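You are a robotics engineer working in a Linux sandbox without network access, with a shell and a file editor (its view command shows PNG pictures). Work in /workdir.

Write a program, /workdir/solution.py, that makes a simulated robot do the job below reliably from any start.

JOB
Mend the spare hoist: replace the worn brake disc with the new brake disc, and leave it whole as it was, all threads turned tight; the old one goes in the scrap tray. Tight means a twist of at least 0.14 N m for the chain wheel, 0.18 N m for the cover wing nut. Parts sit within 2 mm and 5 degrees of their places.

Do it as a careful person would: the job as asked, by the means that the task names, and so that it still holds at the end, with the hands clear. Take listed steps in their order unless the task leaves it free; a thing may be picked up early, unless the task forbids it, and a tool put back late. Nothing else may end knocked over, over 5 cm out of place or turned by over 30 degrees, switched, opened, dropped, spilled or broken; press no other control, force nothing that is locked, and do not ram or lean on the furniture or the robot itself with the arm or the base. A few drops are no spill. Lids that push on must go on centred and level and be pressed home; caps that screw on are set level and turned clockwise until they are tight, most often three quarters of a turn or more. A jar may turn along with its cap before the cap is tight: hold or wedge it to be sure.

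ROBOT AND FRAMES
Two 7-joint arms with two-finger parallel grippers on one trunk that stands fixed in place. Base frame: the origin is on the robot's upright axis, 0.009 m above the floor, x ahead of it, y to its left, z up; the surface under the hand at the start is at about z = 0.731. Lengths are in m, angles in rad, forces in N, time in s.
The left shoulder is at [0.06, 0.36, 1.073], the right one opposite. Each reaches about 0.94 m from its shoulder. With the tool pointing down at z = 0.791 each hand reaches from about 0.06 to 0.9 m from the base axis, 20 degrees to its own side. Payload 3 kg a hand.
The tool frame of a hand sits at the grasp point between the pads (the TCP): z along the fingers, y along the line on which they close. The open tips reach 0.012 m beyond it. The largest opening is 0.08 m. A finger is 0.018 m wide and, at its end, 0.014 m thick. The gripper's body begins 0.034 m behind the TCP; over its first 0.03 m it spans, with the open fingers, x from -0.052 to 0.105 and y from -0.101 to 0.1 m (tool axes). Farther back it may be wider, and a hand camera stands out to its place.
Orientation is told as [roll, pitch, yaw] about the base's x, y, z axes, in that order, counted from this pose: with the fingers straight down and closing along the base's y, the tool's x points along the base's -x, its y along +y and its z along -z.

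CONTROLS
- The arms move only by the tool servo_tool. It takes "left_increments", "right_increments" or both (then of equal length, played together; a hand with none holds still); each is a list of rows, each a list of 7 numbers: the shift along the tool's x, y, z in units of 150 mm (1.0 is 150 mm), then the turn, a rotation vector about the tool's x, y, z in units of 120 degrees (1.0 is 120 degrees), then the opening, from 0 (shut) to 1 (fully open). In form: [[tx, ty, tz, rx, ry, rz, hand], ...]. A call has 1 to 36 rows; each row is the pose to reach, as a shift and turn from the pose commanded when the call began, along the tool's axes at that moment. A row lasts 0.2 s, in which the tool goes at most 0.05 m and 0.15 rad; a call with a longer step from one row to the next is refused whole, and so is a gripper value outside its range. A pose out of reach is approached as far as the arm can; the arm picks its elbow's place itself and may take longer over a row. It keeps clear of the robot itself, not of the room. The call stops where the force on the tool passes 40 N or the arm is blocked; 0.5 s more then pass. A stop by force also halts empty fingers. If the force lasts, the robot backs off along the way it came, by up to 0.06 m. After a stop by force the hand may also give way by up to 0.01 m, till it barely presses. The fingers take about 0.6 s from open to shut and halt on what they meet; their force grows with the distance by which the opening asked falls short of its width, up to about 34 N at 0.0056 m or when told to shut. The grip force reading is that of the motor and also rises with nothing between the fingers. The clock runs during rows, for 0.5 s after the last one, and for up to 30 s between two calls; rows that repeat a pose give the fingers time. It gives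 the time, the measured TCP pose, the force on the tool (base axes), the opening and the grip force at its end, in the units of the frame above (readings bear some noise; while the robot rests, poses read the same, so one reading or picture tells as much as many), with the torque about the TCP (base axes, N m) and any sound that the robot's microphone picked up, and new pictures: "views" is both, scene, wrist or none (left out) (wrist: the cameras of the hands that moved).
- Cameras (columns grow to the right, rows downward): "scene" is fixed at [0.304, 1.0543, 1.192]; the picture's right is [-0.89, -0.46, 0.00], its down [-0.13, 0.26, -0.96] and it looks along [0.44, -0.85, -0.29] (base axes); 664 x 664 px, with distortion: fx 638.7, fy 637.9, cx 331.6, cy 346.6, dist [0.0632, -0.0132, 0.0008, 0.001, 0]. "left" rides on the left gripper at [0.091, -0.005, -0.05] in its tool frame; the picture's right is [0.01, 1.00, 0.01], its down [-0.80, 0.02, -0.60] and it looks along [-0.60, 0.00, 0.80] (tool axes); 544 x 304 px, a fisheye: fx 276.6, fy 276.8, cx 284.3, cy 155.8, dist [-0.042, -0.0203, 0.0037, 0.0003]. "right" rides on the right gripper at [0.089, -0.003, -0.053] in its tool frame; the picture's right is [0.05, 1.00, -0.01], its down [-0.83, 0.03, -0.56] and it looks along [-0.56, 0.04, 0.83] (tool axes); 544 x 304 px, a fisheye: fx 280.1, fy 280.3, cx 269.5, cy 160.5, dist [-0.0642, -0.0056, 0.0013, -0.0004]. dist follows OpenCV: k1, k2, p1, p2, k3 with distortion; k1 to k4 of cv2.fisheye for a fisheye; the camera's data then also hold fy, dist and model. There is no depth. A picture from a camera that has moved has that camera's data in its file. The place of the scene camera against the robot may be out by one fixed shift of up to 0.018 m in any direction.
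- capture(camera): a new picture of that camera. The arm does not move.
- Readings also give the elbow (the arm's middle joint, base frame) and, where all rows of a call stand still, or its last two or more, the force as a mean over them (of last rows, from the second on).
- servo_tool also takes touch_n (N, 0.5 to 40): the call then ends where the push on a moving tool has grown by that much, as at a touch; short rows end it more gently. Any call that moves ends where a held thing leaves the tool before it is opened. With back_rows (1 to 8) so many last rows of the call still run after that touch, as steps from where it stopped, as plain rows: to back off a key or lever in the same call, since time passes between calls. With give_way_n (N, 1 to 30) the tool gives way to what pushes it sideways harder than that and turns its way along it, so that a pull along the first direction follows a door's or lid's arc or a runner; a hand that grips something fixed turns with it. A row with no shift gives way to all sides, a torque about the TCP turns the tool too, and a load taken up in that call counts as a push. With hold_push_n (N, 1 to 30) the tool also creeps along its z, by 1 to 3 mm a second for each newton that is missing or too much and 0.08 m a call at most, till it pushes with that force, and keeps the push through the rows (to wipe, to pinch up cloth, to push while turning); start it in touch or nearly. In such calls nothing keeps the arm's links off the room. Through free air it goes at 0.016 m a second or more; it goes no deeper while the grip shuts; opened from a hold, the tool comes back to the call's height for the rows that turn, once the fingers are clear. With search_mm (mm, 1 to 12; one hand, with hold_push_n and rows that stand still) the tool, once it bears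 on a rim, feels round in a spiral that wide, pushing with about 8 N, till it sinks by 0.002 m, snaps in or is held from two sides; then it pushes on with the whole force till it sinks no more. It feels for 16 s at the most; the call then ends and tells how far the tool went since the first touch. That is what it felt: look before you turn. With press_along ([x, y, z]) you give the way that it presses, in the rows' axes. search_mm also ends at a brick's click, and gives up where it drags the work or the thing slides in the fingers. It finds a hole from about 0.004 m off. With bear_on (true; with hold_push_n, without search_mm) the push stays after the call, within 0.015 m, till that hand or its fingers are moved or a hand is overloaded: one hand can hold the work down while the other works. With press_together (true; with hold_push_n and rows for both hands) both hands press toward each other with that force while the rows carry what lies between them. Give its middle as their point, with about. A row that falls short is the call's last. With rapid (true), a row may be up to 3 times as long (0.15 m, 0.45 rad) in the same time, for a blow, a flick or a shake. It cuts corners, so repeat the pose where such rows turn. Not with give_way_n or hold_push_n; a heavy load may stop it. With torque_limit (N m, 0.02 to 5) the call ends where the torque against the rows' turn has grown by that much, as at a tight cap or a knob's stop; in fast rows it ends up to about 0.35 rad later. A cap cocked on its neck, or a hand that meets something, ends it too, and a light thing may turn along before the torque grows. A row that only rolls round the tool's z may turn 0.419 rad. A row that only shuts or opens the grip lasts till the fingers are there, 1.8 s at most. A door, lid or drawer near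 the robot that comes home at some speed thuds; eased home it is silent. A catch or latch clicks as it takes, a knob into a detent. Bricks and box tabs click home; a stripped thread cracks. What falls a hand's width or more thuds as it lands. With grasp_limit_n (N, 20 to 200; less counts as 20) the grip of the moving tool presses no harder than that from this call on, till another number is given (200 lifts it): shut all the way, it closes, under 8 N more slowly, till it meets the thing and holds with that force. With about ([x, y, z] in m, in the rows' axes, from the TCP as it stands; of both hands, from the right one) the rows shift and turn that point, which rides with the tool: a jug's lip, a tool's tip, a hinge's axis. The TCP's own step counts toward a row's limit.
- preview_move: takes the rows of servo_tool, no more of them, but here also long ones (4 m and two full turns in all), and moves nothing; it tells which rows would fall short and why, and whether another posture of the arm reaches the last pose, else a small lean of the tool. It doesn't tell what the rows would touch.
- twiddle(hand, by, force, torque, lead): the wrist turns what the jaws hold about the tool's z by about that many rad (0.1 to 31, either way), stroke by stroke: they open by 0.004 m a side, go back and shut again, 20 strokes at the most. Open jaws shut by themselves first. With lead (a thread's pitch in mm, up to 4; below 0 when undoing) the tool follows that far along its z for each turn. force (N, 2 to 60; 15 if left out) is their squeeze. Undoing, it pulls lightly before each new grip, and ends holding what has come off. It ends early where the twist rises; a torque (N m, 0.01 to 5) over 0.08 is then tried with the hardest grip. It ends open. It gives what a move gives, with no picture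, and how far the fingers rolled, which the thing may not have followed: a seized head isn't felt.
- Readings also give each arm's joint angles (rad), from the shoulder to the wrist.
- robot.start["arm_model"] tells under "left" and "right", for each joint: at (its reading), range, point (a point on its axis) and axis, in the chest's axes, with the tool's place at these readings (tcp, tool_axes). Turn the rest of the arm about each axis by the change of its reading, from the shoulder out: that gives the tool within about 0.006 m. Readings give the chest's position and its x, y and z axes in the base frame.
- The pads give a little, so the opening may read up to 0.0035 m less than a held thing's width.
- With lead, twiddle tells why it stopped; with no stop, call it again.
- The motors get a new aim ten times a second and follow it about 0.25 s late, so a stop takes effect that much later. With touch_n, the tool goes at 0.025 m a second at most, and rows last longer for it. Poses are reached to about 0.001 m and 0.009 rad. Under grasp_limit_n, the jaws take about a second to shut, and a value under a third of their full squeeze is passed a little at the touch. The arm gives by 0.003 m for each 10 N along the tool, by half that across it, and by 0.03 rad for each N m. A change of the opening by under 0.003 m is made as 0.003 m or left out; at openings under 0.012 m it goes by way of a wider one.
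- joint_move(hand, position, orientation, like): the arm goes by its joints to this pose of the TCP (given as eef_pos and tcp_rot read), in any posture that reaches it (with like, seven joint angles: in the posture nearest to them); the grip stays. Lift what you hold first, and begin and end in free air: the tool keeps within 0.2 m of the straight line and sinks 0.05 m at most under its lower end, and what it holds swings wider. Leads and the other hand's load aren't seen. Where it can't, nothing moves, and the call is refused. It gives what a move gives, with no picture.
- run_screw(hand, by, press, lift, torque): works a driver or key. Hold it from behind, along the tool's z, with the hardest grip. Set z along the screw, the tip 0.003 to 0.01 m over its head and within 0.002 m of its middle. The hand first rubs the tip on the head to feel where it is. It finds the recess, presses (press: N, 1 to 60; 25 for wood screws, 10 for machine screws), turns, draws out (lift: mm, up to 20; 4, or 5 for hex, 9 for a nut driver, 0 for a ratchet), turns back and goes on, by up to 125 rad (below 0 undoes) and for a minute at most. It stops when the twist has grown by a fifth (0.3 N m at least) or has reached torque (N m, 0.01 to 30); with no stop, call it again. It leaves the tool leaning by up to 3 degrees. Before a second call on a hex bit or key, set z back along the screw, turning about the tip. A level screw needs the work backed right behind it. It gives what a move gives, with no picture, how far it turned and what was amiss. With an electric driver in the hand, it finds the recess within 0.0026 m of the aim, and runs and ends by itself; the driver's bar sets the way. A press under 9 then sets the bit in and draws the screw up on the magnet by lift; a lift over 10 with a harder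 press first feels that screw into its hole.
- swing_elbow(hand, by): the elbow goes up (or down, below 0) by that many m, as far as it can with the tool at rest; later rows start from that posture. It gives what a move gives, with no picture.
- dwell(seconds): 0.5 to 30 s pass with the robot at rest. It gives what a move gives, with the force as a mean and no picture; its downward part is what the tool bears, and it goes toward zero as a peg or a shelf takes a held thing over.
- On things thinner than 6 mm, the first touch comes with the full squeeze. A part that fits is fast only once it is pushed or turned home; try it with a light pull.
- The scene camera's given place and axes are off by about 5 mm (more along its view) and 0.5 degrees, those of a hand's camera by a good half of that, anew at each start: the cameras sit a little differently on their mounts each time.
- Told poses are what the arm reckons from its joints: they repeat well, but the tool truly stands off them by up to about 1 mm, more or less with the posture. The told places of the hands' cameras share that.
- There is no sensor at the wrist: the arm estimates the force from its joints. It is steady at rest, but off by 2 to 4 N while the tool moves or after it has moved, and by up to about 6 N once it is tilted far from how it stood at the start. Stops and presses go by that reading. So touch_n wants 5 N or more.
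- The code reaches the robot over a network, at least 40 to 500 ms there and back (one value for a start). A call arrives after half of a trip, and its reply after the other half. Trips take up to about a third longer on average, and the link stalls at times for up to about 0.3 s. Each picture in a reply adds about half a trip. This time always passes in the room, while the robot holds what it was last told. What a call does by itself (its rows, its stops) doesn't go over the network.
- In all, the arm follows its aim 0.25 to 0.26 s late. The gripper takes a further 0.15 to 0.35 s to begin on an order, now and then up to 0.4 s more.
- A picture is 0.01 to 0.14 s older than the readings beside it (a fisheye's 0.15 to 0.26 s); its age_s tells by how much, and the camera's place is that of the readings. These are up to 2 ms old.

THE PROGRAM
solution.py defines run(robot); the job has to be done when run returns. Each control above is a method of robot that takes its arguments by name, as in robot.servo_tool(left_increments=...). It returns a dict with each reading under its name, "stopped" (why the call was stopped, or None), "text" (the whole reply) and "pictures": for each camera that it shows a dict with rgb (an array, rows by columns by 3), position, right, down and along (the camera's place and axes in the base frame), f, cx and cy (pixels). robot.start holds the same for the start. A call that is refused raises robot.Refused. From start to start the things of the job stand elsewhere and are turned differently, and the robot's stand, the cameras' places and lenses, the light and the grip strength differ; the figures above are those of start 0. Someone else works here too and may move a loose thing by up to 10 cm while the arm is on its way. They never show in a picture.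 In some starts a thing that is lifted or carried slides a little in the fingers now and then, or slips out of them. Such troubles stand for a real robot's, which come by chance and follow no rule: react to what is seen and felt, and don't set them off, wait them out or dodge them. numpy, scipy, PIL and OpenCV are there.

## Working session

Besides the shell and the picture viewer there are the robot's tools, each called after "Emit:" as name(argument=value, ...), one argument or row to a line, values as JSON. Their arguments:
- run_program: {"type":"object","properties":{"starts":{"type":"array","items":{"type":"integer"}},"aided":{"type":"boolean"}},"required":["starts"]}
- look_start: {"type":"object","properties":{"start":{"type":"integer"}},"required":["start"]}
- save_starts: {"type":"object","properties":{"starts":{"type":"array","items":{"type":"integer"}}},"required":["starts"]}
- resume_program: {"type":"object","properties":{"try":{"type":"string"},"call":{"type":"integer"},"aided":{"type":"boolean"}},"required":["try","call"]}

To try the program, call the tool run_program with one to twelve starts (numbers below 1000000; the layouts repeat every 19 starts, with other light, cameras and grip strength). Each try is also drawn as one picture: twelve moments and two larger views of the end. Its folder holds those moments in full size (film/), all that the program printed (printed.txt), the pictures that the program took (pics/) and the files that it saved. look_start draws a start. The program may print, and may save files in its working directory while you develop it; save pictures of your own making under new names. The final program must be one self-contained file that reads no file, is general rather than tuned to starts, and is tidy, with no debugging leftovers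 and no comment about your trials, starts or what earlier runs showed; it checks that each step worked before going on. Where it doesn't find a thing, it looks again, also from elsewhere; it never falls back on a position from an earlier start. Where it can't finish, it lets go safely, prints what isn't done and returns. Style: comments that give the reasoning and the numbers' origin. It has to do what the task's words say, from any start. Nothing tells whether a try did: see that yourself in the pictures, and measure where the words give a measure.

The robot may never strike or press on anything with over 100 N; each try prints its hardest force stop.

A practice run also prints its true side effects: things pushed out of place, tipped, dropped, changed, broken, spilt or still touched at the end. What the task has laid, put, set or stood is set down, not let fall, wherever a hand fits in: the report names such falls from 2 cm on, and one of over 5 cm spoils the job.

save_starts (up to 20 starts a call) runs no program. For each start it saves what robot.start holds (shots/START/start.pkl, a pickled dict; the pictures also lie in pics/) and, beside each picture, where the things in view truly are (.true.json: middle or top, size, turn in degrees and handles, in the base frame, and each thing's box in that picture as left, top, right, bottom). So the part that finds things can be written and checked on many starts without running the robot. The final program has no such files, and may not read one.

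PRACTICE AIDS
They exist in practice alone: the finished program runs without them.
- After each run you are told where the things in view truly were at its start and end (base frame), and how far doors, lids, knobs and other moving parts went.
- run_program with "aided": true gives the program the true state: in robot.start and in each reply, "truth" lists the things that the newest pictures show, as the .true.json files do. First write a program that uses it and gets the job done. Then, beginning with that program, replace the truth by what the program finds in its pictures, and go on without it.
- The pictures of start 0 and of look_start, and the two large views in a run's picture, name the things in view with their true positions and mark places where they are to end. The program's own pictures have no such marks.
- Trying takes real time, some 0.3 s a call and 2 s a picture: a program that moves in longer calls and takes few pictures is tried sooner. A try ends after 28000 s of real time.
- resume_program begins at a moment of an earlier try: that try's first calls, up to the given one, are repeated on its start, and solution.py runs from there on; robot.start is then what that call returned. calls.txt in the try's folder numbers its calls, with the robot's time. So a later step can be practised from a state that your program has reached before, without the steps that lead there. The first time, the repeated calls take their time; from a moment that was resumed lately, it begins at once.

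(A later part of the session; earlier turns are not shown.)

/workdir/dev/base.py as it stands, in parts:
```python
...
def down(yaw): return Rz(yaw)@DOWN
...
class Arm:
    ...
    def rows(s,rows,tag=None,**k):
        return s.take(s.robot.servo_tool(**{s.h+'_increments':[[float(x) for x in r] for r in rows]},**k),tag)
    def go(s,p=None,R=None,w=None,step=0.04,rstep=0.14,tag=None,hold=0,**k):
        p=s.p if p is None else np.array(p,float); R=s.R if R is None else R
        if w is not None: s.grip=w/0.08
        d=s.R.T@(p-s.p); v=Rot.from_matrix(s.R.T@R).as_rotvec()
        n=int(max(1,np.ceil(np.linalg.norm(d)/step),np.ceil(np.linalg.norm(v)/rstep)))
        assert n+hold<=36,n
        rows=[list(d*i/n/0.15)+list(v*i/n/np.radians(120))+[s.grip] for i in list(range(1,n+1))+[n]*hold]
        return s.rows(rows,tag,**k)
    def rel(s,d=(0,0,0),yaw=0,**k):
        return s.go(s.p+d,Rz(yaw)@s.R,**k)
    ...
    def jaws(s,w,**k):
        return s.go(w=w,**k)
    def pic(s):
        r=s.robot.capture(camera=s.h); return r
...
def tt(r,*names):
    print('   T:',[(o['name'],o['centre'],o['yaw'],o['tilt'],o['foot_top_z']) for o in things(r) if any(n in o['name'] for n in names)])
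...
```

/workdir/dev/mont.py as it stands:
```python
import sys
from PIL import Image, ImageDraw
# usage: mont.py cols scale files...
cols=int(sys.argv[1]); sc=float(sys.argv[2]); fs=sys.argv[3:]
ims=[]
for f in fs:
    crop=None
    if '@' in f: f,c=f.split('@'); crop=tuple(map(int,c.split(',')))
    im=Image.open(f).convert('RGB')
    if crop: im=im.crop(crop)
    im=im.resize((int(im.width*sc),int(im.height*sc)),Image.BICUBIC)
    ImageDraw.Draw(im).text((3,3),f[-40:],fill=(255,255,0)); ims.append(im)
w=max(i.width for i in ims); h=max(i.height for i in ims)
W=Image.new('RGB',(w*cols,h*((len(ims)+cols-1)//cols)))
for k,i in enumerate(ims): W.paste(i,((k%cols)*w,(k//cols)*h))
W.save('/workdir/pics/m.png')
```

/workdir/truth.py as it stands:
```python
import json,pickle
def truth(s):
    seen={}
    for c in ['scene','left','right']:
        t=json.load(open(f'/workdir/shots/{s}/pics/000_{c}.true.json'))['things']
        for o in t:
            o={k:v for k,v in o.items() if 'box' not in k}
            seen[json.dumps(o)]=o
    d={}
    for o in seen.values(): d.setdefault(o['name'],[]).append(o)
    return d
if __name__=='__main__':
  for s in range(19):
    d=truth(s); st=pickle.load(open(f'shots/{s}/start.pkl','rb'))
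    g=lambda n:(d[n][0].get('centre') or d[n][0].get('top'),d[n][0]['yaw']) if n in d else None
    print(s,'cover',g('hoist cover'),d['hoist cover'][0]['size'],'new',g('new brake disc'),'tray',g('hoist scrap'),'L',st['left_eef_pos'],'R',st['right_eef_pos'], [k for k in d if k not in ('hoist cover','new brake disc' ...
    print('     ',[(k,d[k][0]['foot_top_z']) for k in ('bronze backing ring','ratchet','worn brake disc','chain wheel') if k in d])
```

```bash
cd /workdir; d=$(ls -d runs/* | tail -1); echo $d; cat $d/printed.txt | cut -c1-200; python3 dev/mont.py 3 1.2 $(ls $d/pics/*[t].png | tail -n 12)
```

```text
runs/008_start0
L t=460.2 stop=None pos=[0.6008, 0.3504, 0.9813] rot=[-0.004, 0.576, -3.051] F=[0.2, -1.7, 0.9] T=[0.0, -0.05, 0.07] w=0.0799 ff=0.0 ['left: [1.047, -4.538]']
R t=466.5 stop=None pos=[0.6003, -0.1, 0.9802] rot=[0.002, 0.581, -3.056] F=[-0.2, 0.7, 2.0] T=[-0.13, -0.12, -0.09] w=0.08 ff=0.1 ['right: [5.585, -1.745]']
over t=469.0 stop=None pos=[0.7314, 0.1322, 0.9231] rot=[0.002, 0.574, -3.061] F=[0.2, -0.1, 2.0] T=[0.04, 0.13, -0.03] w=0.0359 ff=0.0 ['right: [4.887, -1.571]']
low t=472.7 stop=None pos=[0.732, 0.1331, 0.8638] rot=[0.0, 0.574, -3.054] F=[0.0, 1.2, 1.2] T=[-0.02, 0.0, -0.01] w=0.0359 ff=0.1 ['right: [4.887, -1.745]']
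touch t=475.8 stop=stopped in row 11 (right hand): the forc pos=[0.7321, 0.1336, 0.8509] rot=[0.0, 0.578, -3.054] F=[1.2, 2.3, 0.8] T=[-0.16, 0.03, -0.13] w=0.0359 ff=0.1 ['right: [4.887, -1.745]']
[0.73276246 0.13365778 0.83702348]
open t=477.7 stop=None pos=[0.7309, 0.1325, 0.8539] rot=[-0.002, 0.578, -3.054] F=[-1.4, 0.4, -0.1] T=[-0.16, -0.16, -0.1] w=0.0579 ff=0.0 ['right: [4.887, -1.745]']
touch t=479.8 stop=None pos=[0.7309, 0.1321, 0.8424] rot=[-0.002, 0.579, -3.054] F=[0.4, -0.2, 2.4] T=[0.07, -0.14, -0.05] w=0.0579 ff=0.1 ['right: [4.887, -1.745]']
[0.73156246 0.13215778 0.82852348]
shut t=482.9 stop=None pos=[0.7306, 0.1327, 0.8429] rot=[-0.001, 0.578, -3.053] F=[-0.5, 1.5, 1.9] T=[0.15, -0.02, -0.02] w=0.0519 ff=33.9 ['right: [4.887, -1.745]']
   T: [('ratchet', [0.732, 0.133, 0.826], -85.0, 0, [0.822, 0.83]), ('worn brake disc', [0.731, 0.132, 0.833], -84.0, 0, [0.83, 0.836])]
lift t=484.6 stop=None pos=[0.731, 0.1323, 0.8545] rot=[0.0, 0.578, -3.054] F=[2.2, 1.6, 0.6] T=[-0.13, 0.13, -0.12] w=0.0519 ff=34.1 ['right: [4.887, -1.745]']
   T: [('ratchet', [0.732, 0.133, 0.826], -85.0, 0, [0.822, 0.83]), ('worn brake disc', [0.732, 0.132, 0.845], -84.0, 0, [0.842, 0.848])]
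lift t=486.3 stop=None pos=[0.7309, 0.1319, 0.9145] rot=[0.0, 0.578, -3.053] F=[0.5, -0.1, 1.9] T=[-0.1, 0.07, -0.09] w=0.0519 ff=33.6 ['right: [4.887, -1.571]']
   T: [('ratchet', [0.732, 0.133, 0.826], -85.0, 0, [0.822, 0.83]), ('worn brake disc', [0.732, 0.132, 0.905], -84.0, 0, [0.902, 0.908])]
tray t=495.3 stop=None pos=[0.6455, -0.0999, 0.7703] rot=[-0.002, 0.576, -3.053] F=[-1.0, 2.6, 3.0] T=[-0.3, -0.13, -0.22] w=0.0518 ff=33.8 ['right: [3.316, -3.84]']
touch t=498.1 stop=stopped in row 9 (right hand): the force pos=[0.6457, -0.1005, 0.75] rot=[-0.002, 0.576, -3.053] F=[0.5, 0.4, 1.9] T=[0.01, 0.06, 0.02] w=0.0518 ff=33.9 ['right: [3.84, -3.84]']
   T: [('worn brake disc', [0.646, -0.101, 0.74], -84.0, 1, [0.737, 0.744]), ('scrap tray', [0.646, -0.1, 0.745], -69.0, 0, [0.731, 0.76])]
   T: [('worn brake disc', [0.646, -0.101, 0.738], -84.0, 0, [0.735, 0.741]), ('scrap tray', [0.646, -0.1, 0.745], -69.0, 0, [0.731, 0.76])]
over t=506.0 stop=None pos=[0.7194, 0.3857, 0.8132] rot=[-0.004, 0.578, -3.051] F=[2.5, 0.1, 1.6] T=[-0.18, 0.18, 0.04] w=0.0361 ff=0.0 ['left: [1.92, -6.283]']
touch t=509.7 stop=stopped in row 8 (left hand): the force  pos=[0.7208, 0.3854, 0.7693] rot=[0.005, 0.573, -3.056] F=[0.2, 1.4, 0.6] T=[-0.24, -0.06, 0.02] w=0.0361 ff=0.1 ['left: [2.269, -6.283]']
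[0.72146246 0.38545778 0.75542348]
shut t=514.9 stop=None pos=[0.7198, 0.3857, 0.7647] rot=[-0.004, 0.569, -3.051] F=[0.7, 0.7, 1.7] T=[-0.22, 0.07, -0.03] w=0.0516 ff=34.1 ['left: [2.269, -6.283]']
   T: [('new brake disc', [0.721, 0.384, 0.75], 64.0, 0, [0.748, 0.753])]
[0.72046246 0.38575778 0.75082348]
   T: [('new brake disc', [0.731, 0.131, 0.909], 64.0, 0, [0.906, 0.912])]
[0.73136246 0.13225778 0.90972348]
   T: [('new brake disc', [0.731, 0.132, 0.844], 64.0, 0, [0.841, 0.847])]
[0.73146246 0.13375778 0.84442348]
touch t=525.7 stop=stopped in row 8 (left hand): the force  pos=[0.7315, 0.1336, 0.8477] rot=[0.0, 0.576, -3.056] F=[1.0, -0.1, 1.5] T=[-0.28, 0.07, 0.1] w=0.0516 ff=34.0 ['left: [1.92, -5.411]']
[0.73216246 0.13365778 0.83382348]
   T: [('new brake disc', [0.732, 0.133, 0.833], 64.0, 0, [0.83, 0.836])]
```

View /workdir/pics/m.png

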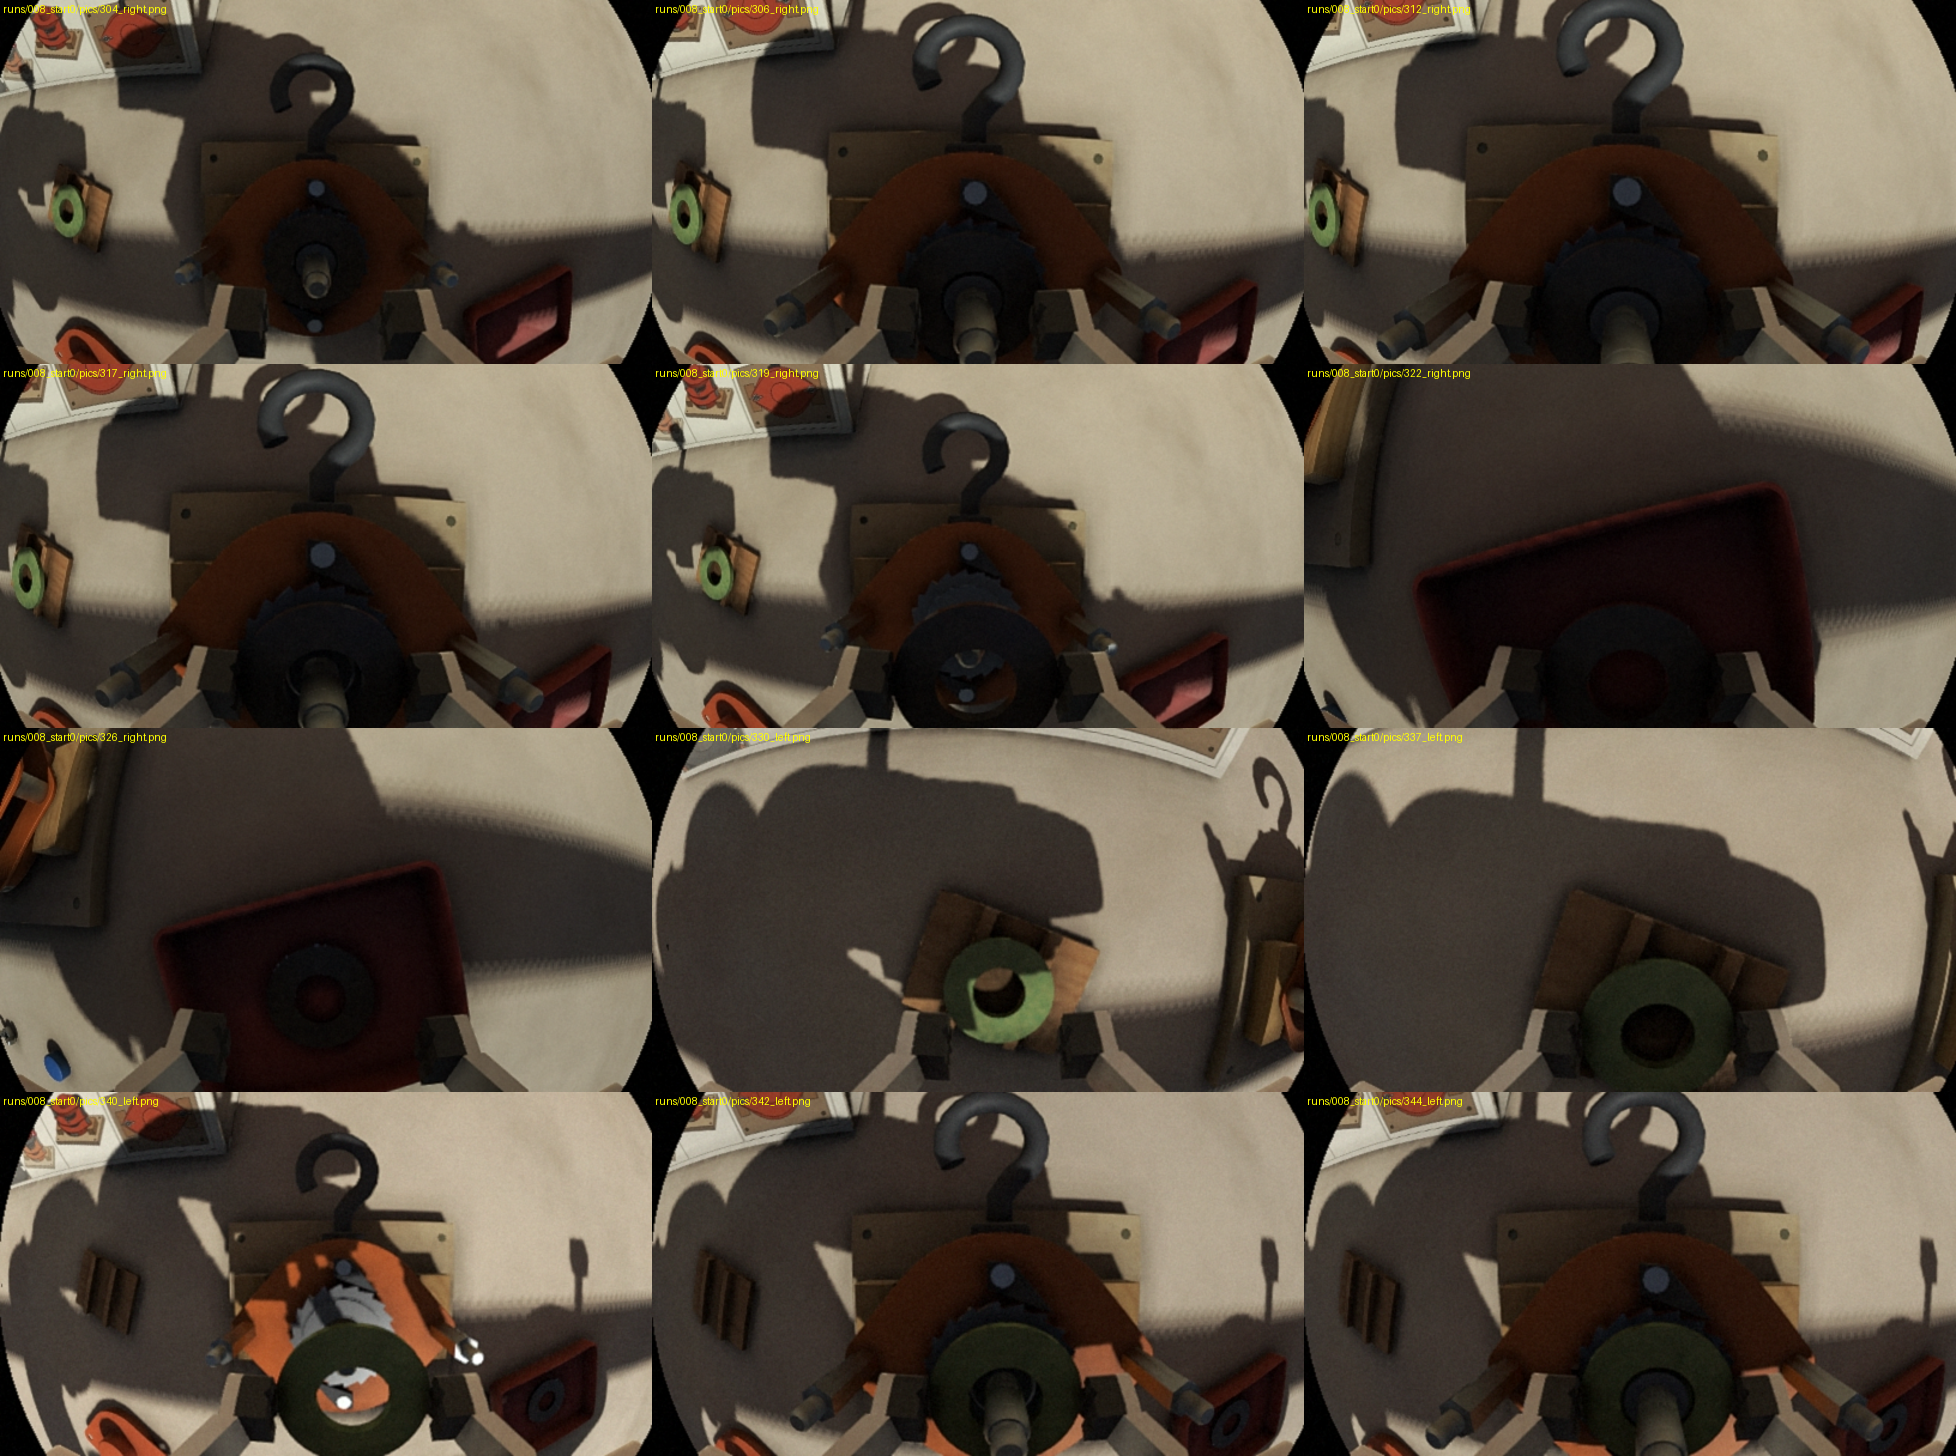

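Emit:
save_starts(
  starts=[19,20,25,38,44],
)

```text
shots/19: start.pkl, pics/000_scene.true.json, pics/000_right.true.json, pics/000_left.true.json
shots/20: start.pkl, pics/000_scene.true.json, pics/000_right.true.json, pics/000_left.true.json
shots/25: start.pkl, pics/000_scene.true.json, pics/000_right.true.json, pics/000_left.true.json
shots/38: start.pkl, pics/000_scene.true.json, pics/000_right.true.json, pics/000_left.true.json
shots/44: start.pkl, pics/000_scene.true.json, pics/000_right.true.json, pics/000_left.true.json
```

```bash
cd /workdir; sed -i 's/for s in range(19):/for s in map(int,__import__("sys").argv[1:]):/' truth.py; python3 truth.py 0 19 38 1 20 6 25 44 | grep -v '^  '; python3 - <<'E'
import sys; sys.path.insert(0,'/workdir')
from truth import truth
for s in list(range(19))+[19,38,20,25,44]:
    d=truth(s); y=d['hoist cover'][0]['yaw']
    print(s,[(int((o['yaw']-y)%360),round(o['foot_top_z'][0]-d['hoist cover'][0]['foot_top_z'][1],3)) for o in d['cover wing nut']], [(o['centre'],o['yaw']) for o in d.get('hoist leaflet',[])],end='; ')
E
tail -1 runs/008_start0/calls.txt; cat > dev/e1.py <<'E'
def screw(L,wopen,pitch,n,name,lim):
    stroke=np.pi
    for k in range(n):
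        r=L.rows([[0,0,pitch*stroke/2/np.pi*i/12/0.15,0,0,stroke*i/12/np.radians(120),0] for i in list(range(1,13))+[12]],'turn',torque_limit=lim); tt(r,name)
        if r['stopped']: return
        L.rows([[0,0,0,0,0,0,wopen/0.08]]+[[0,0,0,0,0,-stroke*i/8/np.radians(120),wopen/0.08] for i in list(range(1,9))+[8]]+[[0,0,0,0,0,-1.5,0]])
def run(robot):
    L=Arm(robot,'left')
    c=np.array([0.7319,0.1333])
    L.jaws(0.06); L.rel([0,0,0.08]); L.go([0.6,0.1,0.95],down(-1.5)); L.go([0.499,-0.001,0.95],down(0)); L.go([0.499,-0.001,0.81],down(0.03),hold=2)
    L.go([0.499,-0.001,0.765],down(0.03),hold=2); r=L.jaws(0,tag='shut'); L.pic(); tt(r,'wheel')
    L.go([0.499,-0.001,0.93],down(0)); L.go([*c,0.93],down(1.5),hold=2)
    r=L.go([*c,0.93],down(1.5),hold=2,tag='over'); tt(r,'wheel')
    r=L.rel([0,0,-0.06],touch_n=6,step=0.004,tag='touch'); tt(r,'wheel')
    r=L.rows([[0,0,0.003/0.15,0,0,0,0]]*2,'press'); tt(r,'wheel')
    screw(L,0.05,0.006,7,'wheel',0.35)
    for i in range(4):
        r=L.rows([[0,0,0,0,0,0.05/np.radians(120),0]]*3,'more'); tt(r,'wheel')
    r=L.jaws(0.05,tag='open'); tt(r,'wheel'); L.rel([0,0,0.06]); L.go([0.551,0.089,0.93],down(0))
    L.go([0.551,0.089,0.78],down(0),hold=2);L.pic(); L.go([0.551,0.089,0.745],down(0),hold=2); r=L.jaws(0,tag='shut'); tt(r,'cap')
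    L.go([0.551,0.089,0.92],down(0));L.go([*c,0.92],down(0),hold=2); r=L.go([*c,0.90],down(0),hold=2); tt(r,'cap')
    r=L.rel([0,0,-0.03],touch_n=5,step=0.002,tag='touch'); tt(r,'cap')
    for i in range(5):
        r=L.rows([[0,0,0.002/0.15,0,0,0,0]]*2,'press'); tt(r,'cap')
    r=L.jaws(0.05,tag='open'); tt(r,'cap'); L.rel([0,0,0.06])
E
cat dev/base.py dev/e1.py > solution.py
```

```text
0 cover ([0.732, 0.133, 0.868], -85.0) [0.147, 0.103, 0.043] new ([0.721, 0.386, 0.75], 64.0) tray ([0.646, -0.1, 0.735], -69.0) L [0.4248, 0.3487, 1.1582] R [0.6271, -0.1498, 1.0741] []
19 cover ([0.732, 0.133, 0.868], -85.0) [0.147, 0.103, 0.043] new ([0.721, 0.385, 0.75], 64.0) tray ([0.646, -0.1, 0.735], -69.0) L [0.5229, 0.3981, 1.1306] R [0.5364, -0.0683, 1.1508] ['disc rest']
38 cover ([0.732, 0.133, 0.868], -85.0) [0.147, 0.103, 0.043] new ([0.721, 0.385, 0.75], 64.0) tray ([0.646, -0.1, 0.735], -69.0) L [0.5285, 0.3147, 1.0711] R [0.661, -0.0714, 1.1376] ['disc rest']
1 cover ([0.733, 0.042, 0.876], -93.0) [0.145, 0.101, 0.042] new ([0.585, 0.236, 0.762], -125.0) tray ([0.671, -0.317, 0.745], -48.0) L [0.4749, 0.238, 1.115] R [0.6053, -0.209, 1.0815] ['disc rest']
20 cover ([0.733, 0.042, 0.876], -93.0) [0.145, 0.101, 0.042] new ([0.585, 0.236, 0.762], -125.0) tray ([0.671, -0.317, 0.745], -48.0) L [0.6275, 0.228, 1.1619] R [0.5573, -0.2602, 1.1025] ['disc rest']
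6 cover ([0.707, -0.065, 0.877], -95.0) [0.156, 0.109, 0.045] new ([0.604, 0.172, 0.753], 56.0) tray ([0.68, -0.359, 0.736], -73.0) L [0.6104, 0.1637, 1.1571] R [0.533, -0.2783, 1.1436] ['disc rest']
25 cover ([0.707, -0.065, 0.877], -95.0) [0.156, 0.109, 0.045] new ([0.604, 0.172, 0.753], 56.0) tray ([0.68, -0.358, 0.736], -73.0) L [0.6594, 0.1761, 1.0855] R [0.5423, -0.2893, 1.0766] ['disc rest', 'hoist leaflet']
44 cover ([0.707, -0.065, 0.877], -95.0) [0.156, 0.109, 0.045] new ([0.604, 0.172, 0.753], 56.0) tray ([0.68, -0.358, 0.736], -73.0) L [0.6004, 0.2533, 1.1331] R [0.4449, -0.298, 1.1254] ['disc rest']
0 [(261, -0.025), (354, -0.026)] []; 1 [(256, -0.025), (0, -0.027)] []; 2 [(354, -0.026), (48, -0.026)] []; 3 [(226, -0.024), (0, -0.026)] []; 4 [(0, -0.026), (109, -0.025)] []; 5 [(0, -0.027), (0, -0.027)] []; 6 [(20, -0.027), (0, -0.028)] []; 7 [(150, -0.026), (231, -0.026)] []; 8 [(0, -0.026), (0, -0.026)] []; 9 [(0, -0.027), (98, -0.026)] []; 10 [(23, -0.026), (136, -0.027)] []; 11 [(108, -0.026), (8, -0.025)] []; 12 [(0, -0.027), (0, -0.027)] []; 13 [(116, -0.026), (0, -0.027)] []; 14 [(324, -0.027), (59, -0.026)] []; 15 [(184, -0.027), (0, -0.029)] []; 16 [(135, -0.025), (0, -0.027)] [([0.916, 0.369, 0.874], -74.0)]; 17 [(262, -0.025), (0, -0.027)] []; 18 [(14, -0.025), (218, -0.026)] [([0.81, 0.473, 0.878], -75.0)]; 19 [(261, -0.025), (354, -0.026)] []; 38 [(261, -0.025), (354, -0.026)] []; 20 [(256, -0.025), (0, -0.027)] []; 25 [(20, -0.027), (0, -0.028)] [([0.957, 0.175, 0.867], -91.0)]; 44 [(20, -0.027), (0, -0.028)] []; 293 525.9 s capture
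```

Emit:
resume_program(
  try="008_start0",
  call=293,
  aided=true,
)

```text
start 0: the program ran to its end; ended at 637 s after 49 calls; force stops 1, the hardest at 40 N; side effects: none; picture: runs/010_start0/film.png
truly, at the start (base frame, m): bronze backing ring middle [0.732, 0.133, 0.819], turned -85.0 degrees; ratchet middle [0.732, 0.133, 0.826], turned -85.0 degrees; new brake disc middle [0.721, 0.386, 0.75], turned 64.0 degrees; hoist cover middle [0.732, 0.133, 0.868], turned -85.0 degrees; chain wheel middle [0.732, 0.133, 0.853], turned -85.0 degrees; cover wing nut middle [0.726, 0.195, 0.873], turned 176.0 degrees; cover wing nut middle [0.738, 0.071, 0.872], turned -91.0 degrees; worn brake disc middle [0.732, 0.133, 0.833], turned -85.0 degrees; hoist scrap top [0.646, -0.1, 0.735], turned -69.0 degrees; scrap tray middle [0.646, -0.1, 0.745], turned -69.0 degrees
truly, at the end (base frame, m): bronze backing ring middle [0.732, 0.133, 0.819], turned -85.0 degrees; ratchet middle [0.732, 0.133, 0.826], turned -85.0 degrees; new brake disc middle [0.732, 0.133, 0.833], turned 64.0 degrees; hoist cover middle [0.531, 0.38, 0.752], turned -84.0 degrees; chain wheel middle [0.732, 0.133, 0.862], turned 98.0 degrees; shaft cap middle [0.732, 0.132, 0.885], turned -84.0 degrees; cover wing nut middle [0.55, 0.25, 0.74], turned -87.0 degrees; cover wing nut middle [0.548, 0.168, 0.74], turned -85.0 degrees; worn brake disc middle [0.646, -0.101, 0.738], turned -84.0 degrees; hoist scrap top [0.646, -0.1, 0.735], turned -69.0 degrees; scrap tray middle [0.646, -0.1, 0.745], turned -69.0 degrees; disc rest middle [0.724, 0.385, 0.739], turned -105.0 degrees; hoist leaflet middle [0.958, 0.471, 0.87], turned -89.0 degrees
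07] F=[1.2, 0.7, 0.6] T=[-0.06, 0.08, -0.03] w=0.0495 ff=0.1 ['left: [5.585, -0.873]', 'stops so far: 1, the hardest at 40 N']
   T: [('chain wheel', [0.732, 0.133, 0.862], 98.0, 0, [0.845, 0.878])]
shut t=621.8 stop=None pos=[0.5508, 0.0884, 0.7459] rot=[0.002, 0.002, 0.005] F=[0.1, 1.4, 1.7] T=[-0.22, -0.03, -0.04] w=0.0218 ff=33.8 ['left: [4.887, -2.269]', 'stops so far: 1, the hardest at 40 N']
   T: [('shaft cap', [0.551, 0.088, 0.738], -84.0, 0, [0.731, 0.745])]
   T: [('shaft cap', [0.732, 0.132, 0.892], -84.0, 0, [0.885, 0.9])]
touch t=629.1 stop=stopped in row 7 (left hand): the force  pos=[0.7319, 0.1332, 0.8933] rot=[0.002, -0.003, -0.002] F=[0.2, 0.9, 1.5] T=[-0.11, 0.0, -0.02] w=0.0218 ff=33.9 ['left: [4.363, -2.094]', 'stops so far: 1, the hardest at 40 N']
   T: [('shaft cap', [0.732, 0.132, 0.886], -84.0, 0, [0.878, 0.893])]
press t=630.1 stop=None pos=[0.732, 0.1332, 0.8933] rot=[0.002, -0.003, -0.002] F=[-0.9, 1.1, 5.2] T=[-0.07, 0.01, -0.01] w=0.0218 ff=33.6 ['left: [4.363, -2.094]', 'stops so far: 1, the hardest at 40 N']
   T: [('shaft cap', [0.732, 0.132, 0.886], -84.0, 0, [0.878, 0.893])]
press t=631.2 stop=None pos=[0.732, 0.1332, 0.8933] rot=[0.002, -0.003, 0.0] F=[-2.5, 1.8, 8.7] T=[-0.03, 0.05, 0.0] w=0.0218 ff=33.8 ['left: [4.363, -2.094]', 'stops so far: 1, the hardest at 40 N']
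   T: [('shaft cap', [0.732, 0.132, 0.886], -84.0, 0, [0.878, 0.893])]
press t=632.3 stop=None pos=[0.7321, 0.1332, 0.8932] rot=[0.002, -0.005, 0.0] F=[-3.9, 2.2, 12.0] T=[-0.02, 0.07, 0.0] w=0.0218 ff=34.1 ['left: [4.363, -2.094]', 'stops so far: 1, the hardest at 40 N']
   T: [('shaft cap', [0.732, 0.132, 0.885], -84.0, 0, [0.878, 0.893])]
press t=633.4 stop=None pos=[0.7321, 0.1332, 0.8932] rot=[0.002, -0.005, -0.002] F=[-5.6, 2.8, 15.6] T=[-0.04, 0.06, -0.02] w=0.0218 ff=34.0 ['left: [4.363, -2.094]', 'stops so far: 1, the hardest at 40 N']
   T: [('shaft cap', [0.732, 0.132, 0.885], -84.0, 0, [0.878, 0.893])]
press t=634.4 stop=None pos=[0.7321, 0.1332, 0.8932] rot=[0.0, -0.007, -0.002] F=[-7.1, 3.4, 19.2] T=[-0.06, 0.07, -0.05] w=0.0218 ff=33.9 ['left: [4.363, -2.094]', 'stops so far: 1, the hardest at 40 N']
   T: [('shaft cap', [0.732, 0.132, 0.885], -84.0, 0, [0.878, 0.893])]
open t=636.1 stop=None pos=[0.7323, 0.1334, 0.8931] rot=[0.0, -0.007, -0.002] F=[-0.6, 0.4, 0.4] T=[-0.09, -0.06, 0.03] w=0.0498 ff=0.1 ['left: [4.363, -2.094]', 'stops so far: 1, the hardest at 40 N']
   T: [('shaft cap', [0.732, 0.132, 0.885], -84.0, 0, [0.878, 0.893])]
```

```bash
cd /workdir; d=$(ls -d runs/* | tail -1); echo $d; cat $d/printed.txt | cut -c1-240 | sed "s/\['left: [^']*'//"
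```

```text
runs/010_start0
shut t=539.6 stop=None pos=[0.4994, -0.0013, 0.765] rot=[0.0, 0.002, 0.031] F=[0.8, -0.2, 0.5] T=[0.01, 0.02, 0.03] w=0.0346 ff=34.2 ]
   T: [('chain wheel', [0.499, -0.002, 0.748], 107.0, 0, [0.731, 0.764])]
over t=546.0 stop=None pos=[0.7325, 0.1336, 0.9301] rot=[-0.004, 0.003, 1.502] F=[-0.5, 0.6, -3.4] T=[-0.13, -0.09, -0.14] w=0.0346 ff=34.1 ]
   T: [('chain wheel', [0.732, 0.133, 0.912], -169.0, 0, [0.896, 0.929])]
touch t=549.5 stop=stopped in row 14 (left hand): the force pos=[0.732, 0.1333, 0.8812] rot=[-0.002, 0.003, 1.502] F=[-1.7, 0.5, -0.6] T=[-0.01, 0.23, 0.03] w=0.0346 ff=34.1 ]
   T: [('chain wheel', [0.732, 0.133, 0.863], -169.0, 0, [0.847, 0.88])]
press t=550.6 stop=None pos=[0.732, 0.1333, 0.8812] rot=[-0.002, 0.003, 1.502] F=[1.9, -1.1, 2.4] T=[0.0, 0.2, -0.03] w=0.0346 ff=34.1 ]
   T: [('chain wheel', [0.732, 0.133, 0.863], -169.0, 0, [0.847, 0.88])]
turn t=553.9 stop=None pos=[0.7323, 0.1344, 0.8784] rot=[0.0, 0.002, -1.636] F=[-1.1, -0.6, 5.0] T=[-0.1, -0.12, -0.12] w=0.0346 ff=34.2 ]
   T: [('chain wheel', [0.732, 0.133, 0.86], 11.0, 0, [0.844, 0.877])]
turn t=563.5 stop=None pos=[0.7323, 0.1338, 0.8767] rot=[0.0, -0.003, -1.628] F=[-1.0, 1.4, 8.8] T=[-0.17, -0.05, -0.17] w=0.0357 ff=33.7 ]
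   T: [('chain wheel', [0.732, 0.133, 0.86], -7.0, 0, [0.844, 0.877])]
turn t=571.9 stop=None pos=[0.7322, 0.1336, 0.8765] rot=[0.0, -0.002, -1.635] F=[-4.5, 1.9, 13.4] T=[-0.03, 0.22, -0.18] w=0.0354 ff=33.8 ]
   T: [('chain wheel', [0.732, 0.133, 0.86], -12.0, 0, [0.844, 0.877])]
turn t=579.7 stop=None pos=[0.7321, 0.1332, 0.8762] rot=[0.002, -0.002, -1.639] F=[-4.7, 2.6, 18.0] T=[-0.2, 0.05, -0.15] w=0.0348 ff=33.9 ]
   T: [('chain wheel', [0.732, 0.133, 0.86], -18.0, 0, [0.843, 0.877])]
turn t=586.8 stop=None pos=[0.7321, 0.1326, 0.8765] rot=[0.0, -0.004, -1.644] F=[-0.4, -5.7, 4.4] T=[-0.04, 0.28, 0.06] w=0.0346 ff=34.3 , 'stops so far: 1, the hardest at 40 N']
   T: [('chain wheel', [0.732, 0.133, 0.86], -19.0, 0, [0.843, 0.877])]
turn t=594.4 stop=None pos=[0.7321, 0.1313, 0.8763] rot=[0.0, -0.005, -1.63] F=[-0.4, -6.4, 7.1] T=[0.08, 0.41, -0.04] w=0.0353 ff=34.5 , 'stops so far: 1, the hardest at 40 N']
   T: [('chain wheel', [0.732, 0.133, 0.86], -43.0, 0, [0.843, 0.876])]
turn t=601.6 stop=None pos=[0.7318, 0.131, 0.8757] rot=[0.002, -0.005, -1.632] F=[-4.9, -5.9, 12.9] T=[0.08, 0.29, -0.03] w=0.0355 ff=33.5 , 'stops so far: 1, the hardest at 40 N']
   T: [('chain wheel', [0.732, 0.133, 0.859], -57.0, 0, [0.843, 0.876])]
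more t=607.2 stop=None pos=[0.7328, 0.1374, 0.8787] rot=[-0.002, 0.002, 1.457] F=[-10.5, 6.2, 18.1] T=[0.16, 0.26, -0.12] w=0.0355 ff=34.1 , 'stops so far: 1, the hardest at 40 N']
   T: [('chain wheel', [0.732, 0.133, 0.862], 107.0, 0, [0.845, 0.879])]
more t=608.5 stop=None pos=[0.733, 0.1374, 0.8786] rot=[-0.002, 0.002, 1.407] F=[-11.5, 4.9, 19.5] T=[0.0, 0.23, -0.06] w=0.0355 ff=34.3 , 'stops so far: 1, the hardest at 40 N']
   T: [('chain wheel', [0.732, 0.133, 0.862], 104.0, 0, [0.845, 0.878])]
more t=609.8 stop=None pos=[0.733, 0.1374, 0.8785] rot=[-0.002, 0.002, 1.354] F=[-7.8, 4.2, 13.7] T=[-0.18, -0.11, -0.07] w=0.0355 ff=33.9 , 'stops so far: 1, the hardest at 40 N']
   T: [('chain wheel', [0.732, 0.133, 0.862], 101.0, 0, [0.845, 0.878])]
more t=611.0 stop=None pos=[0.7331, 0.1373, 0.8784] rot=[-0.002, 0.002, 1.306] F=[-8.8, 3.7, 18.1] T=[0.22, 0.55, -0.06] w=0.0355 ff=34.4 , 'stops so far: 1, the hardest at 40 N']
   T: [('chain wheel', [0.732, 0.133, 0.862], 98.0, 0, [0.845, 0.878])]
open t=612.8 stop=None pos=[0.7331, 0.1375, 0.8784] rot=[-0.002, 0.0, 1.307] F=[1.2, 0.7, 0.6] T=[-0.06, 0.08, -0.03] w=0.0495 ff=0.1 , 'stops so far: 1, the hardest at 40 N']
   T: [('chain wheel', [0.732, 0.133, 0.862], 98.0, 0, [0.845, 0.878])]
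shut t=621.8 stop=None pos=[0.5508, 0.0884, 0.7459] rot=[0.002, 0.002, 0.005] F=[0.1, 1.4, 1.7] T=[-0.22, -0.03, -0.04] w=0.0218 ff=33.8 , 'stops so far: 1, the hardest at 40 N']
   T: [('shaft cap', [0.551, 0.088, 0.738], -84.0, 0, [0.731, 0.745])]
   T: [('shaft cap', [0.732, 0.132, 0.892], -84.0, 0, [0.885, 0.9])]
touch t=629.1 stop=stopped in row 7 (left hand): the force  pos=[0.7319, 0.1332, 0.8933] rot=[0.002, -0.003, -0.002] F=[0.2, 0.9, 1.5] T=[-0.11, 0.0, -0.02] w=0.0218 ff=33.9 , 'stops so far: 1, the hardest at 40 N']
   T: [('shaft cap', [0.732, 0.132, 0.886], -84.0, 0, [0.878, 0.893])]
press t=630.1 stop=None pos=[0.732, 0.1332, 0.8933] rot=[0.002, -0.003, -0.002] F=[-0.9, 1.1, 5.2] T=[-0.07, 0.01, -0.01] w=0.0218 ff=33.6 , 'stops so far: 1, the hardest at 40 N']
   T: [('shaft cap', [0.732, 0.132, 0.886], -84.0, 0, [0.878, 0.893])]
press t=631.2 stop=None pos=[0.732, 0.1332, 0.8933] rot=[0.002, -0.003, 0.0] F=[-2.5, 1.8, 8.7] T=[-0.03, 0.05, 0.0] w=0.0218 ff=33.8 , 'stops so far: 1, the hardest at 40 N']
   T: [('shaft cap', [0.732, 0.132, 0.886], -84.0, 0, [0.878, 0.893])]
press t=632.3 stop=None pos=[0.7321, 0.1332, 0.8932] rot=[0.002, -0.005, 0.0] F=[-3.9, 2.2, 12.0] T=[-0.02, 0.07, 0.0] w=0.0218 ff=34.1 , 'stops so far: 1, the hardest at 40 N']
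   T: [('shaft cap', [0.732, 0.132, 0.885], -84.0, 0, [0.878, 0.893])]
press t=633.4 stop=None pos=[0.7321, 0.1332, 0.8932] rot=[0.002, -0.005, -0.002] F=[-5.6, 2.8, 15.6] T=[-0.04, 0.06, -0.02] w=0.0218 ff=34.0 , 'stops so far: 1, the hardest at 40 N']
   T: [('shaft cap', [0.732, 0.132, 0.885], -84.0, 0, [0.878, 0.893])]
press t=634.4 stop=None pos=[0.7321, 0.1332, 0.8932] rot=[0.0, -0.007, -0.002] F=[-7.1, 3.4, 19.2] T=[-0.06, 0.07, -0.05] w=0.0218 ff=33.9 , 'stops so far: 1, the hardest at 40 N']
   T: [('shaft cap', [0.732, 0.132, 0.885], -84.0, 0, [0.878, 0.893])]
open t=636.1 stop=None pos=[0.7323, 0.1334, 0.8931] rot=[0.0, -0.007, -0.002] F=[-0.6, 0.4, 0.4] T=[-0.09, -0.06, 0.03] w=0.0498 ff=0.1 , 'stops so far: 1, the hardest at 40 N']
   T: [('shaft cap', [0.732, 0.132, 0.885], -84.0, 0, [0.878, 0.893])]
```

```bash
cd /workdir; cat > dev/e1.py <<'E'
U=np.radians(120)
def screw(L,wopen,pitch,n,name,lim,pre=0.002,quiet=0):
    stroke=np.pi
    for k in range(n):
        r=L.rows([[0,0,(pre+pitch/2*i/12)/0.15,0,0,stroke*i/12/U,0] for i in list(range(0,13))]+[[0,0,pitch/2/0.15,0,0,stroke/U,0]]*2,'turn' if k>=quiet or k==0 else None,torque_limit=lim)
        if k>=quiet or k==0: tt(r,name)
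        pre=0
        if r['stopped']: print(k,r['stopped']); return
        L.rows([[0,0,0,0,0,0,wopen/0.08]]+[[0,0,0,0,0,-stroke*i/8/U,wopen/0.08] for i in list(range(1,9))+[8]]+[[0,0,0,0,0,-1.5,0]])
def run(robot):
    L=Arm(robot,'left')
    c=np.array([0.7319,0.1333])
    L.jaws(0.06); L.rel([0,0,0.08]); L.go([0.6,0.1,0.95],down(-1.5)); L.go([0.499,-0.001,0.95],down(0)); L.go([0.499,-0.001,0.81],down(0.03),hold=2)
    L.go([0.499,-0.001,0.769],down(0.03),hold=2); r=L.jaws(0,tag='shut'); L.pic(); tt(r,'wheel')
    L.go([0.499,-0.001,0.93],down(0)); L.go([*c,0.93],down(0),hold=2)
    r=L.rel([0,0,-0.06],touch_n=6,step=0.004,tag='touch'); tt(r,'wheel')
    screw(L,0.05,0.006,7,'wheel',0.25)
    for i in range(8):
        r=L.rows([[0,0,0,0,0,0.03/U,0]]*3,'more'); tt(r,'wheel')
    r=L.jaws(0.05,tag='open'); tt(r,'wheel','new'); L.rel([0,0,0.06]); L.go([0.551,0.089,0.93],down(0))
    L.go([0.551,0.089,0.78],down(0),hold=2);L.pic(); L.go([0.551,0.089,0.745],down(0),hold=2); r=L.jaws(0,tag='shut'); tt(r,'cap')
    L.go([0.551,0.089,0.92],down(0));L.go([*c,0.92],down(0),hold=2); r=L.go([*c,0.90],down(0),hold=2); tt(r,'cap')
    r=L.rel([0,0,-0.03],touch_n=5,step=0.002,tag='touch'); tt(r,'cap')
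    for i in range(6):
        r=L.rows([[0,0,0.003/0.15,0,0,0,0]]*2,'press'); tt(r,'cap')
    r=L.jaws(0.05,tag='open'); tt(r,'cap'); L.rel([0,0,0.08])
E
cat dev/base.py dev/e1.py > solution.py
```

```text
(no output)
```

Emit:
resume_program(
  try="008_start0",
  call=293,
  aided=true,
)

```text
start 0: the program ran to its end; ended at 641 s after 52 calls; force stops 0; side effects: none; picture: runs/011_start0/film.png
truly, at the start (base frame, m): bronze backing ring middle [0.732, 0.133, 0.819], turned -85.0 degrees; ratchet middle [0.732, 0.133, 0.826], turned -85.0 degrees; new brake disc middle [0.721, 0.386, 0.75], turned 64.0 degrees; hoist cover middle [0.732, 0.133, 0.868], turned -85.0 degrees; chain wheel middle [0.732, 0.133, 0.853], turned -85.0 degrees; cover wing nut middle [0.726, 0.195, 0.873], turned 176.0 degrees; cover wing nut middle [0.738, 0.071, 0.872], turned -91.0 degrees; worn brake disc middle [0.732, 0.133, 0.833], turned -85.0 degrees; hoist scrap top [0.646, -0.1, 0.735], turned -69.0 degrees; scrap tray middle [0.646, -0.1, 0.745], turned -69.0 degrees
truly, at the end (base frame, m): bronze backing ring middle [0.732, 0.133, 0.819], turned -85.0 degrees; ratchet middle [0.732, 0.133, 0.826], turned -85.0 degrees; new brake disc middle [0.732, 0.133, 0.833], turned 64.0 degrees; hoist cover middle [0.531, 0.38, 0.752], turned -84.0 degrees; chain wheel middle [0.732, 0.133, 0.86], turned 60.0 degrees; shaft cap middle [0.732, 0.133, 0.883], turned -84.0 degrees; cover wing nut middle [0.55, 0.25, 0.74], turned -87.0 degrees; cover wing nut middle [0.548, 0.168, 0.74], turned -85.0 degrees; worn brake disc middle [0.646, -0.101, 0.738], turned -84.0 degrees; hoist scrap top [0.646, -0.1, 0.735], turned -69.0 degrees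; scrap tray middle [0.646, -0.1, 0.745], turned -69.0 degrees; disc rest middle [0.724, 0.385, 0.739], turned -105.0 degrees; hoist leaflet middle [0.958, 0.471, 0.87], turned -89.0 degrees
 pos=[0.7332, 0.1328, 0.8864] rot=[-0.002, 0.0, -0.24] F=[0.0, 0.7, 0.6] T=[-0.06, -0.04, -0.02] w=0.0495 ff=0.2 ['left: [4.014, -2.269]']
   T: [('new brake disc', [0.732, 0.133, 0.833], 64.0, 0, [0.83, 0.836]), ('chain wheel', [0.732, 0.133, 0.86], 60.0, 0, [0.843, 0.876])]
shut t=624.5 stop=None pos=[0.551, 0.0893, 0.7455] rot=[-0.002, 0.003, 0.002] F=[0.6, 0.2, 0.2] T=[0.01, 0.01, 0.05] w=0.0218 ff=34.6 ['left: [4.887, -2.269]']
   T: [('shaft cap', [0.551, 0.089, 0.738], -84.0, 0, [0.731, 0.745])]
   T: [('shaft cap', [0.731, 0.132, 0.893], -84.0, 0, [0.886, 0.9])]
touch t=631.6 stop=stopped in row 7 (left hand): the force  pos=[0.7317, 0.1336, 0.891] rot=[0.0, -0.004, -0.002] F=[-0.4, 0.4, 2.1] T=[-0.07, -0.1, 0.06] w=0.0218 ff=34.1 ['left: [4.363, -2.094]']
   T: [('shaft cap', [0.732, 0.133, 0.883], -84.0, 0, [0.876, 0.891])]
press t=632.7 stop=None pos=[0.7318, 0.1336, 0.891] rot=[0.0, -0.004, -0.002] F=[-5.5, 2.8, 7.9] T=[-0.02, -0.1, 0.04] w=0.0218 ff=35.0 ['left: [4.363, -2.094]']
   T: [('shaft cap', [0.732, 0.133, 0.883], -84.0, 0, [0.876, 0.891])]
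press t=633.7 stop=None pos=[0.7318, 0.1336, 0.891] rot=[0.0, -0.005, -0.002] F=[-4.5, 1.6, 12.0] T=[0.03, 0.01, 0.06] w=0.0218 ff=33.7 ['left: [4.363, -2.094]']
   T: [('shaft cap', [0.732, 0.133, 0.883], -84.0, 0, [0.876, 0.891])]
press t=634.8 stop=None pos=[0.7318, 0.1336, 0.891] rot=[-0.002, -0.007, -0.002] F=[-7.5, 2.7, 17.5] T=[0.0, -0.01, 0.05] w=0.0218 ff=34.1 ['left: [4.363, -2.094]']
   T: [('shaft cap', [0.732, 0.133, 0.883], -84.0, 0, [0.876, 0.891])]
press t=635.9 stop=None pos=[0.7318, 0.1336, 0.8909] rot=[-0.002, -0.011, -0.003] F=[-10.2, 3.8, 22.6] T=[-0.04, -0.01, 0.04] w=0.0217 ff=34.1 ['left: [4.363, -2.094]']
   T: [('shaft cap', [0.732, 0.133, 0.883], -84.0, 0, [0.876, 0.89])]
press t=637.0 stop=None pos=[0.7318, 0.1336, 0.8903] rot=[-0.002, -0.014, -0.004] F=[-9.9, 5.3, 25.8] T=[-0.03, -0.02, 0.02] w=0.0218 ff=34.1 ['left: [4.363, -2.094]']
   T: [('shaft cap', [0.732, 0.133, 0.883], -84.0, 0, [0.876, 0.89])]
press t=638.0 stop=None pos=[0.7319, 0.1336, 0.8901] rot=[-0.002, -0.016, -0.004] F=[-11.9, 6.0, 30.6] T=[-0.01, -0.01, 0.01] w=0.0218 ff=34.4 ['left: [4.363, -2.094]']
   T: [('shaft cap', [0.732, 0.133, 0.883], -84.0, 0, [0.876, 0.89])]
open t=640.1 stop=None pos=[0.7321, 0.1339, 0.8901] rot=[-0.002, -0.016, -0.004] F=[-0.9, 0.4, 2.4] T=[-0.06, -0.06, 0.04] w=0.0498 ff=0.0 ['left: [4.363, -2.094]']
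   T: [('shaft cap', [0.732, 0.133, 0.883], -84.0, 0, [0.876, 0.891])]
```

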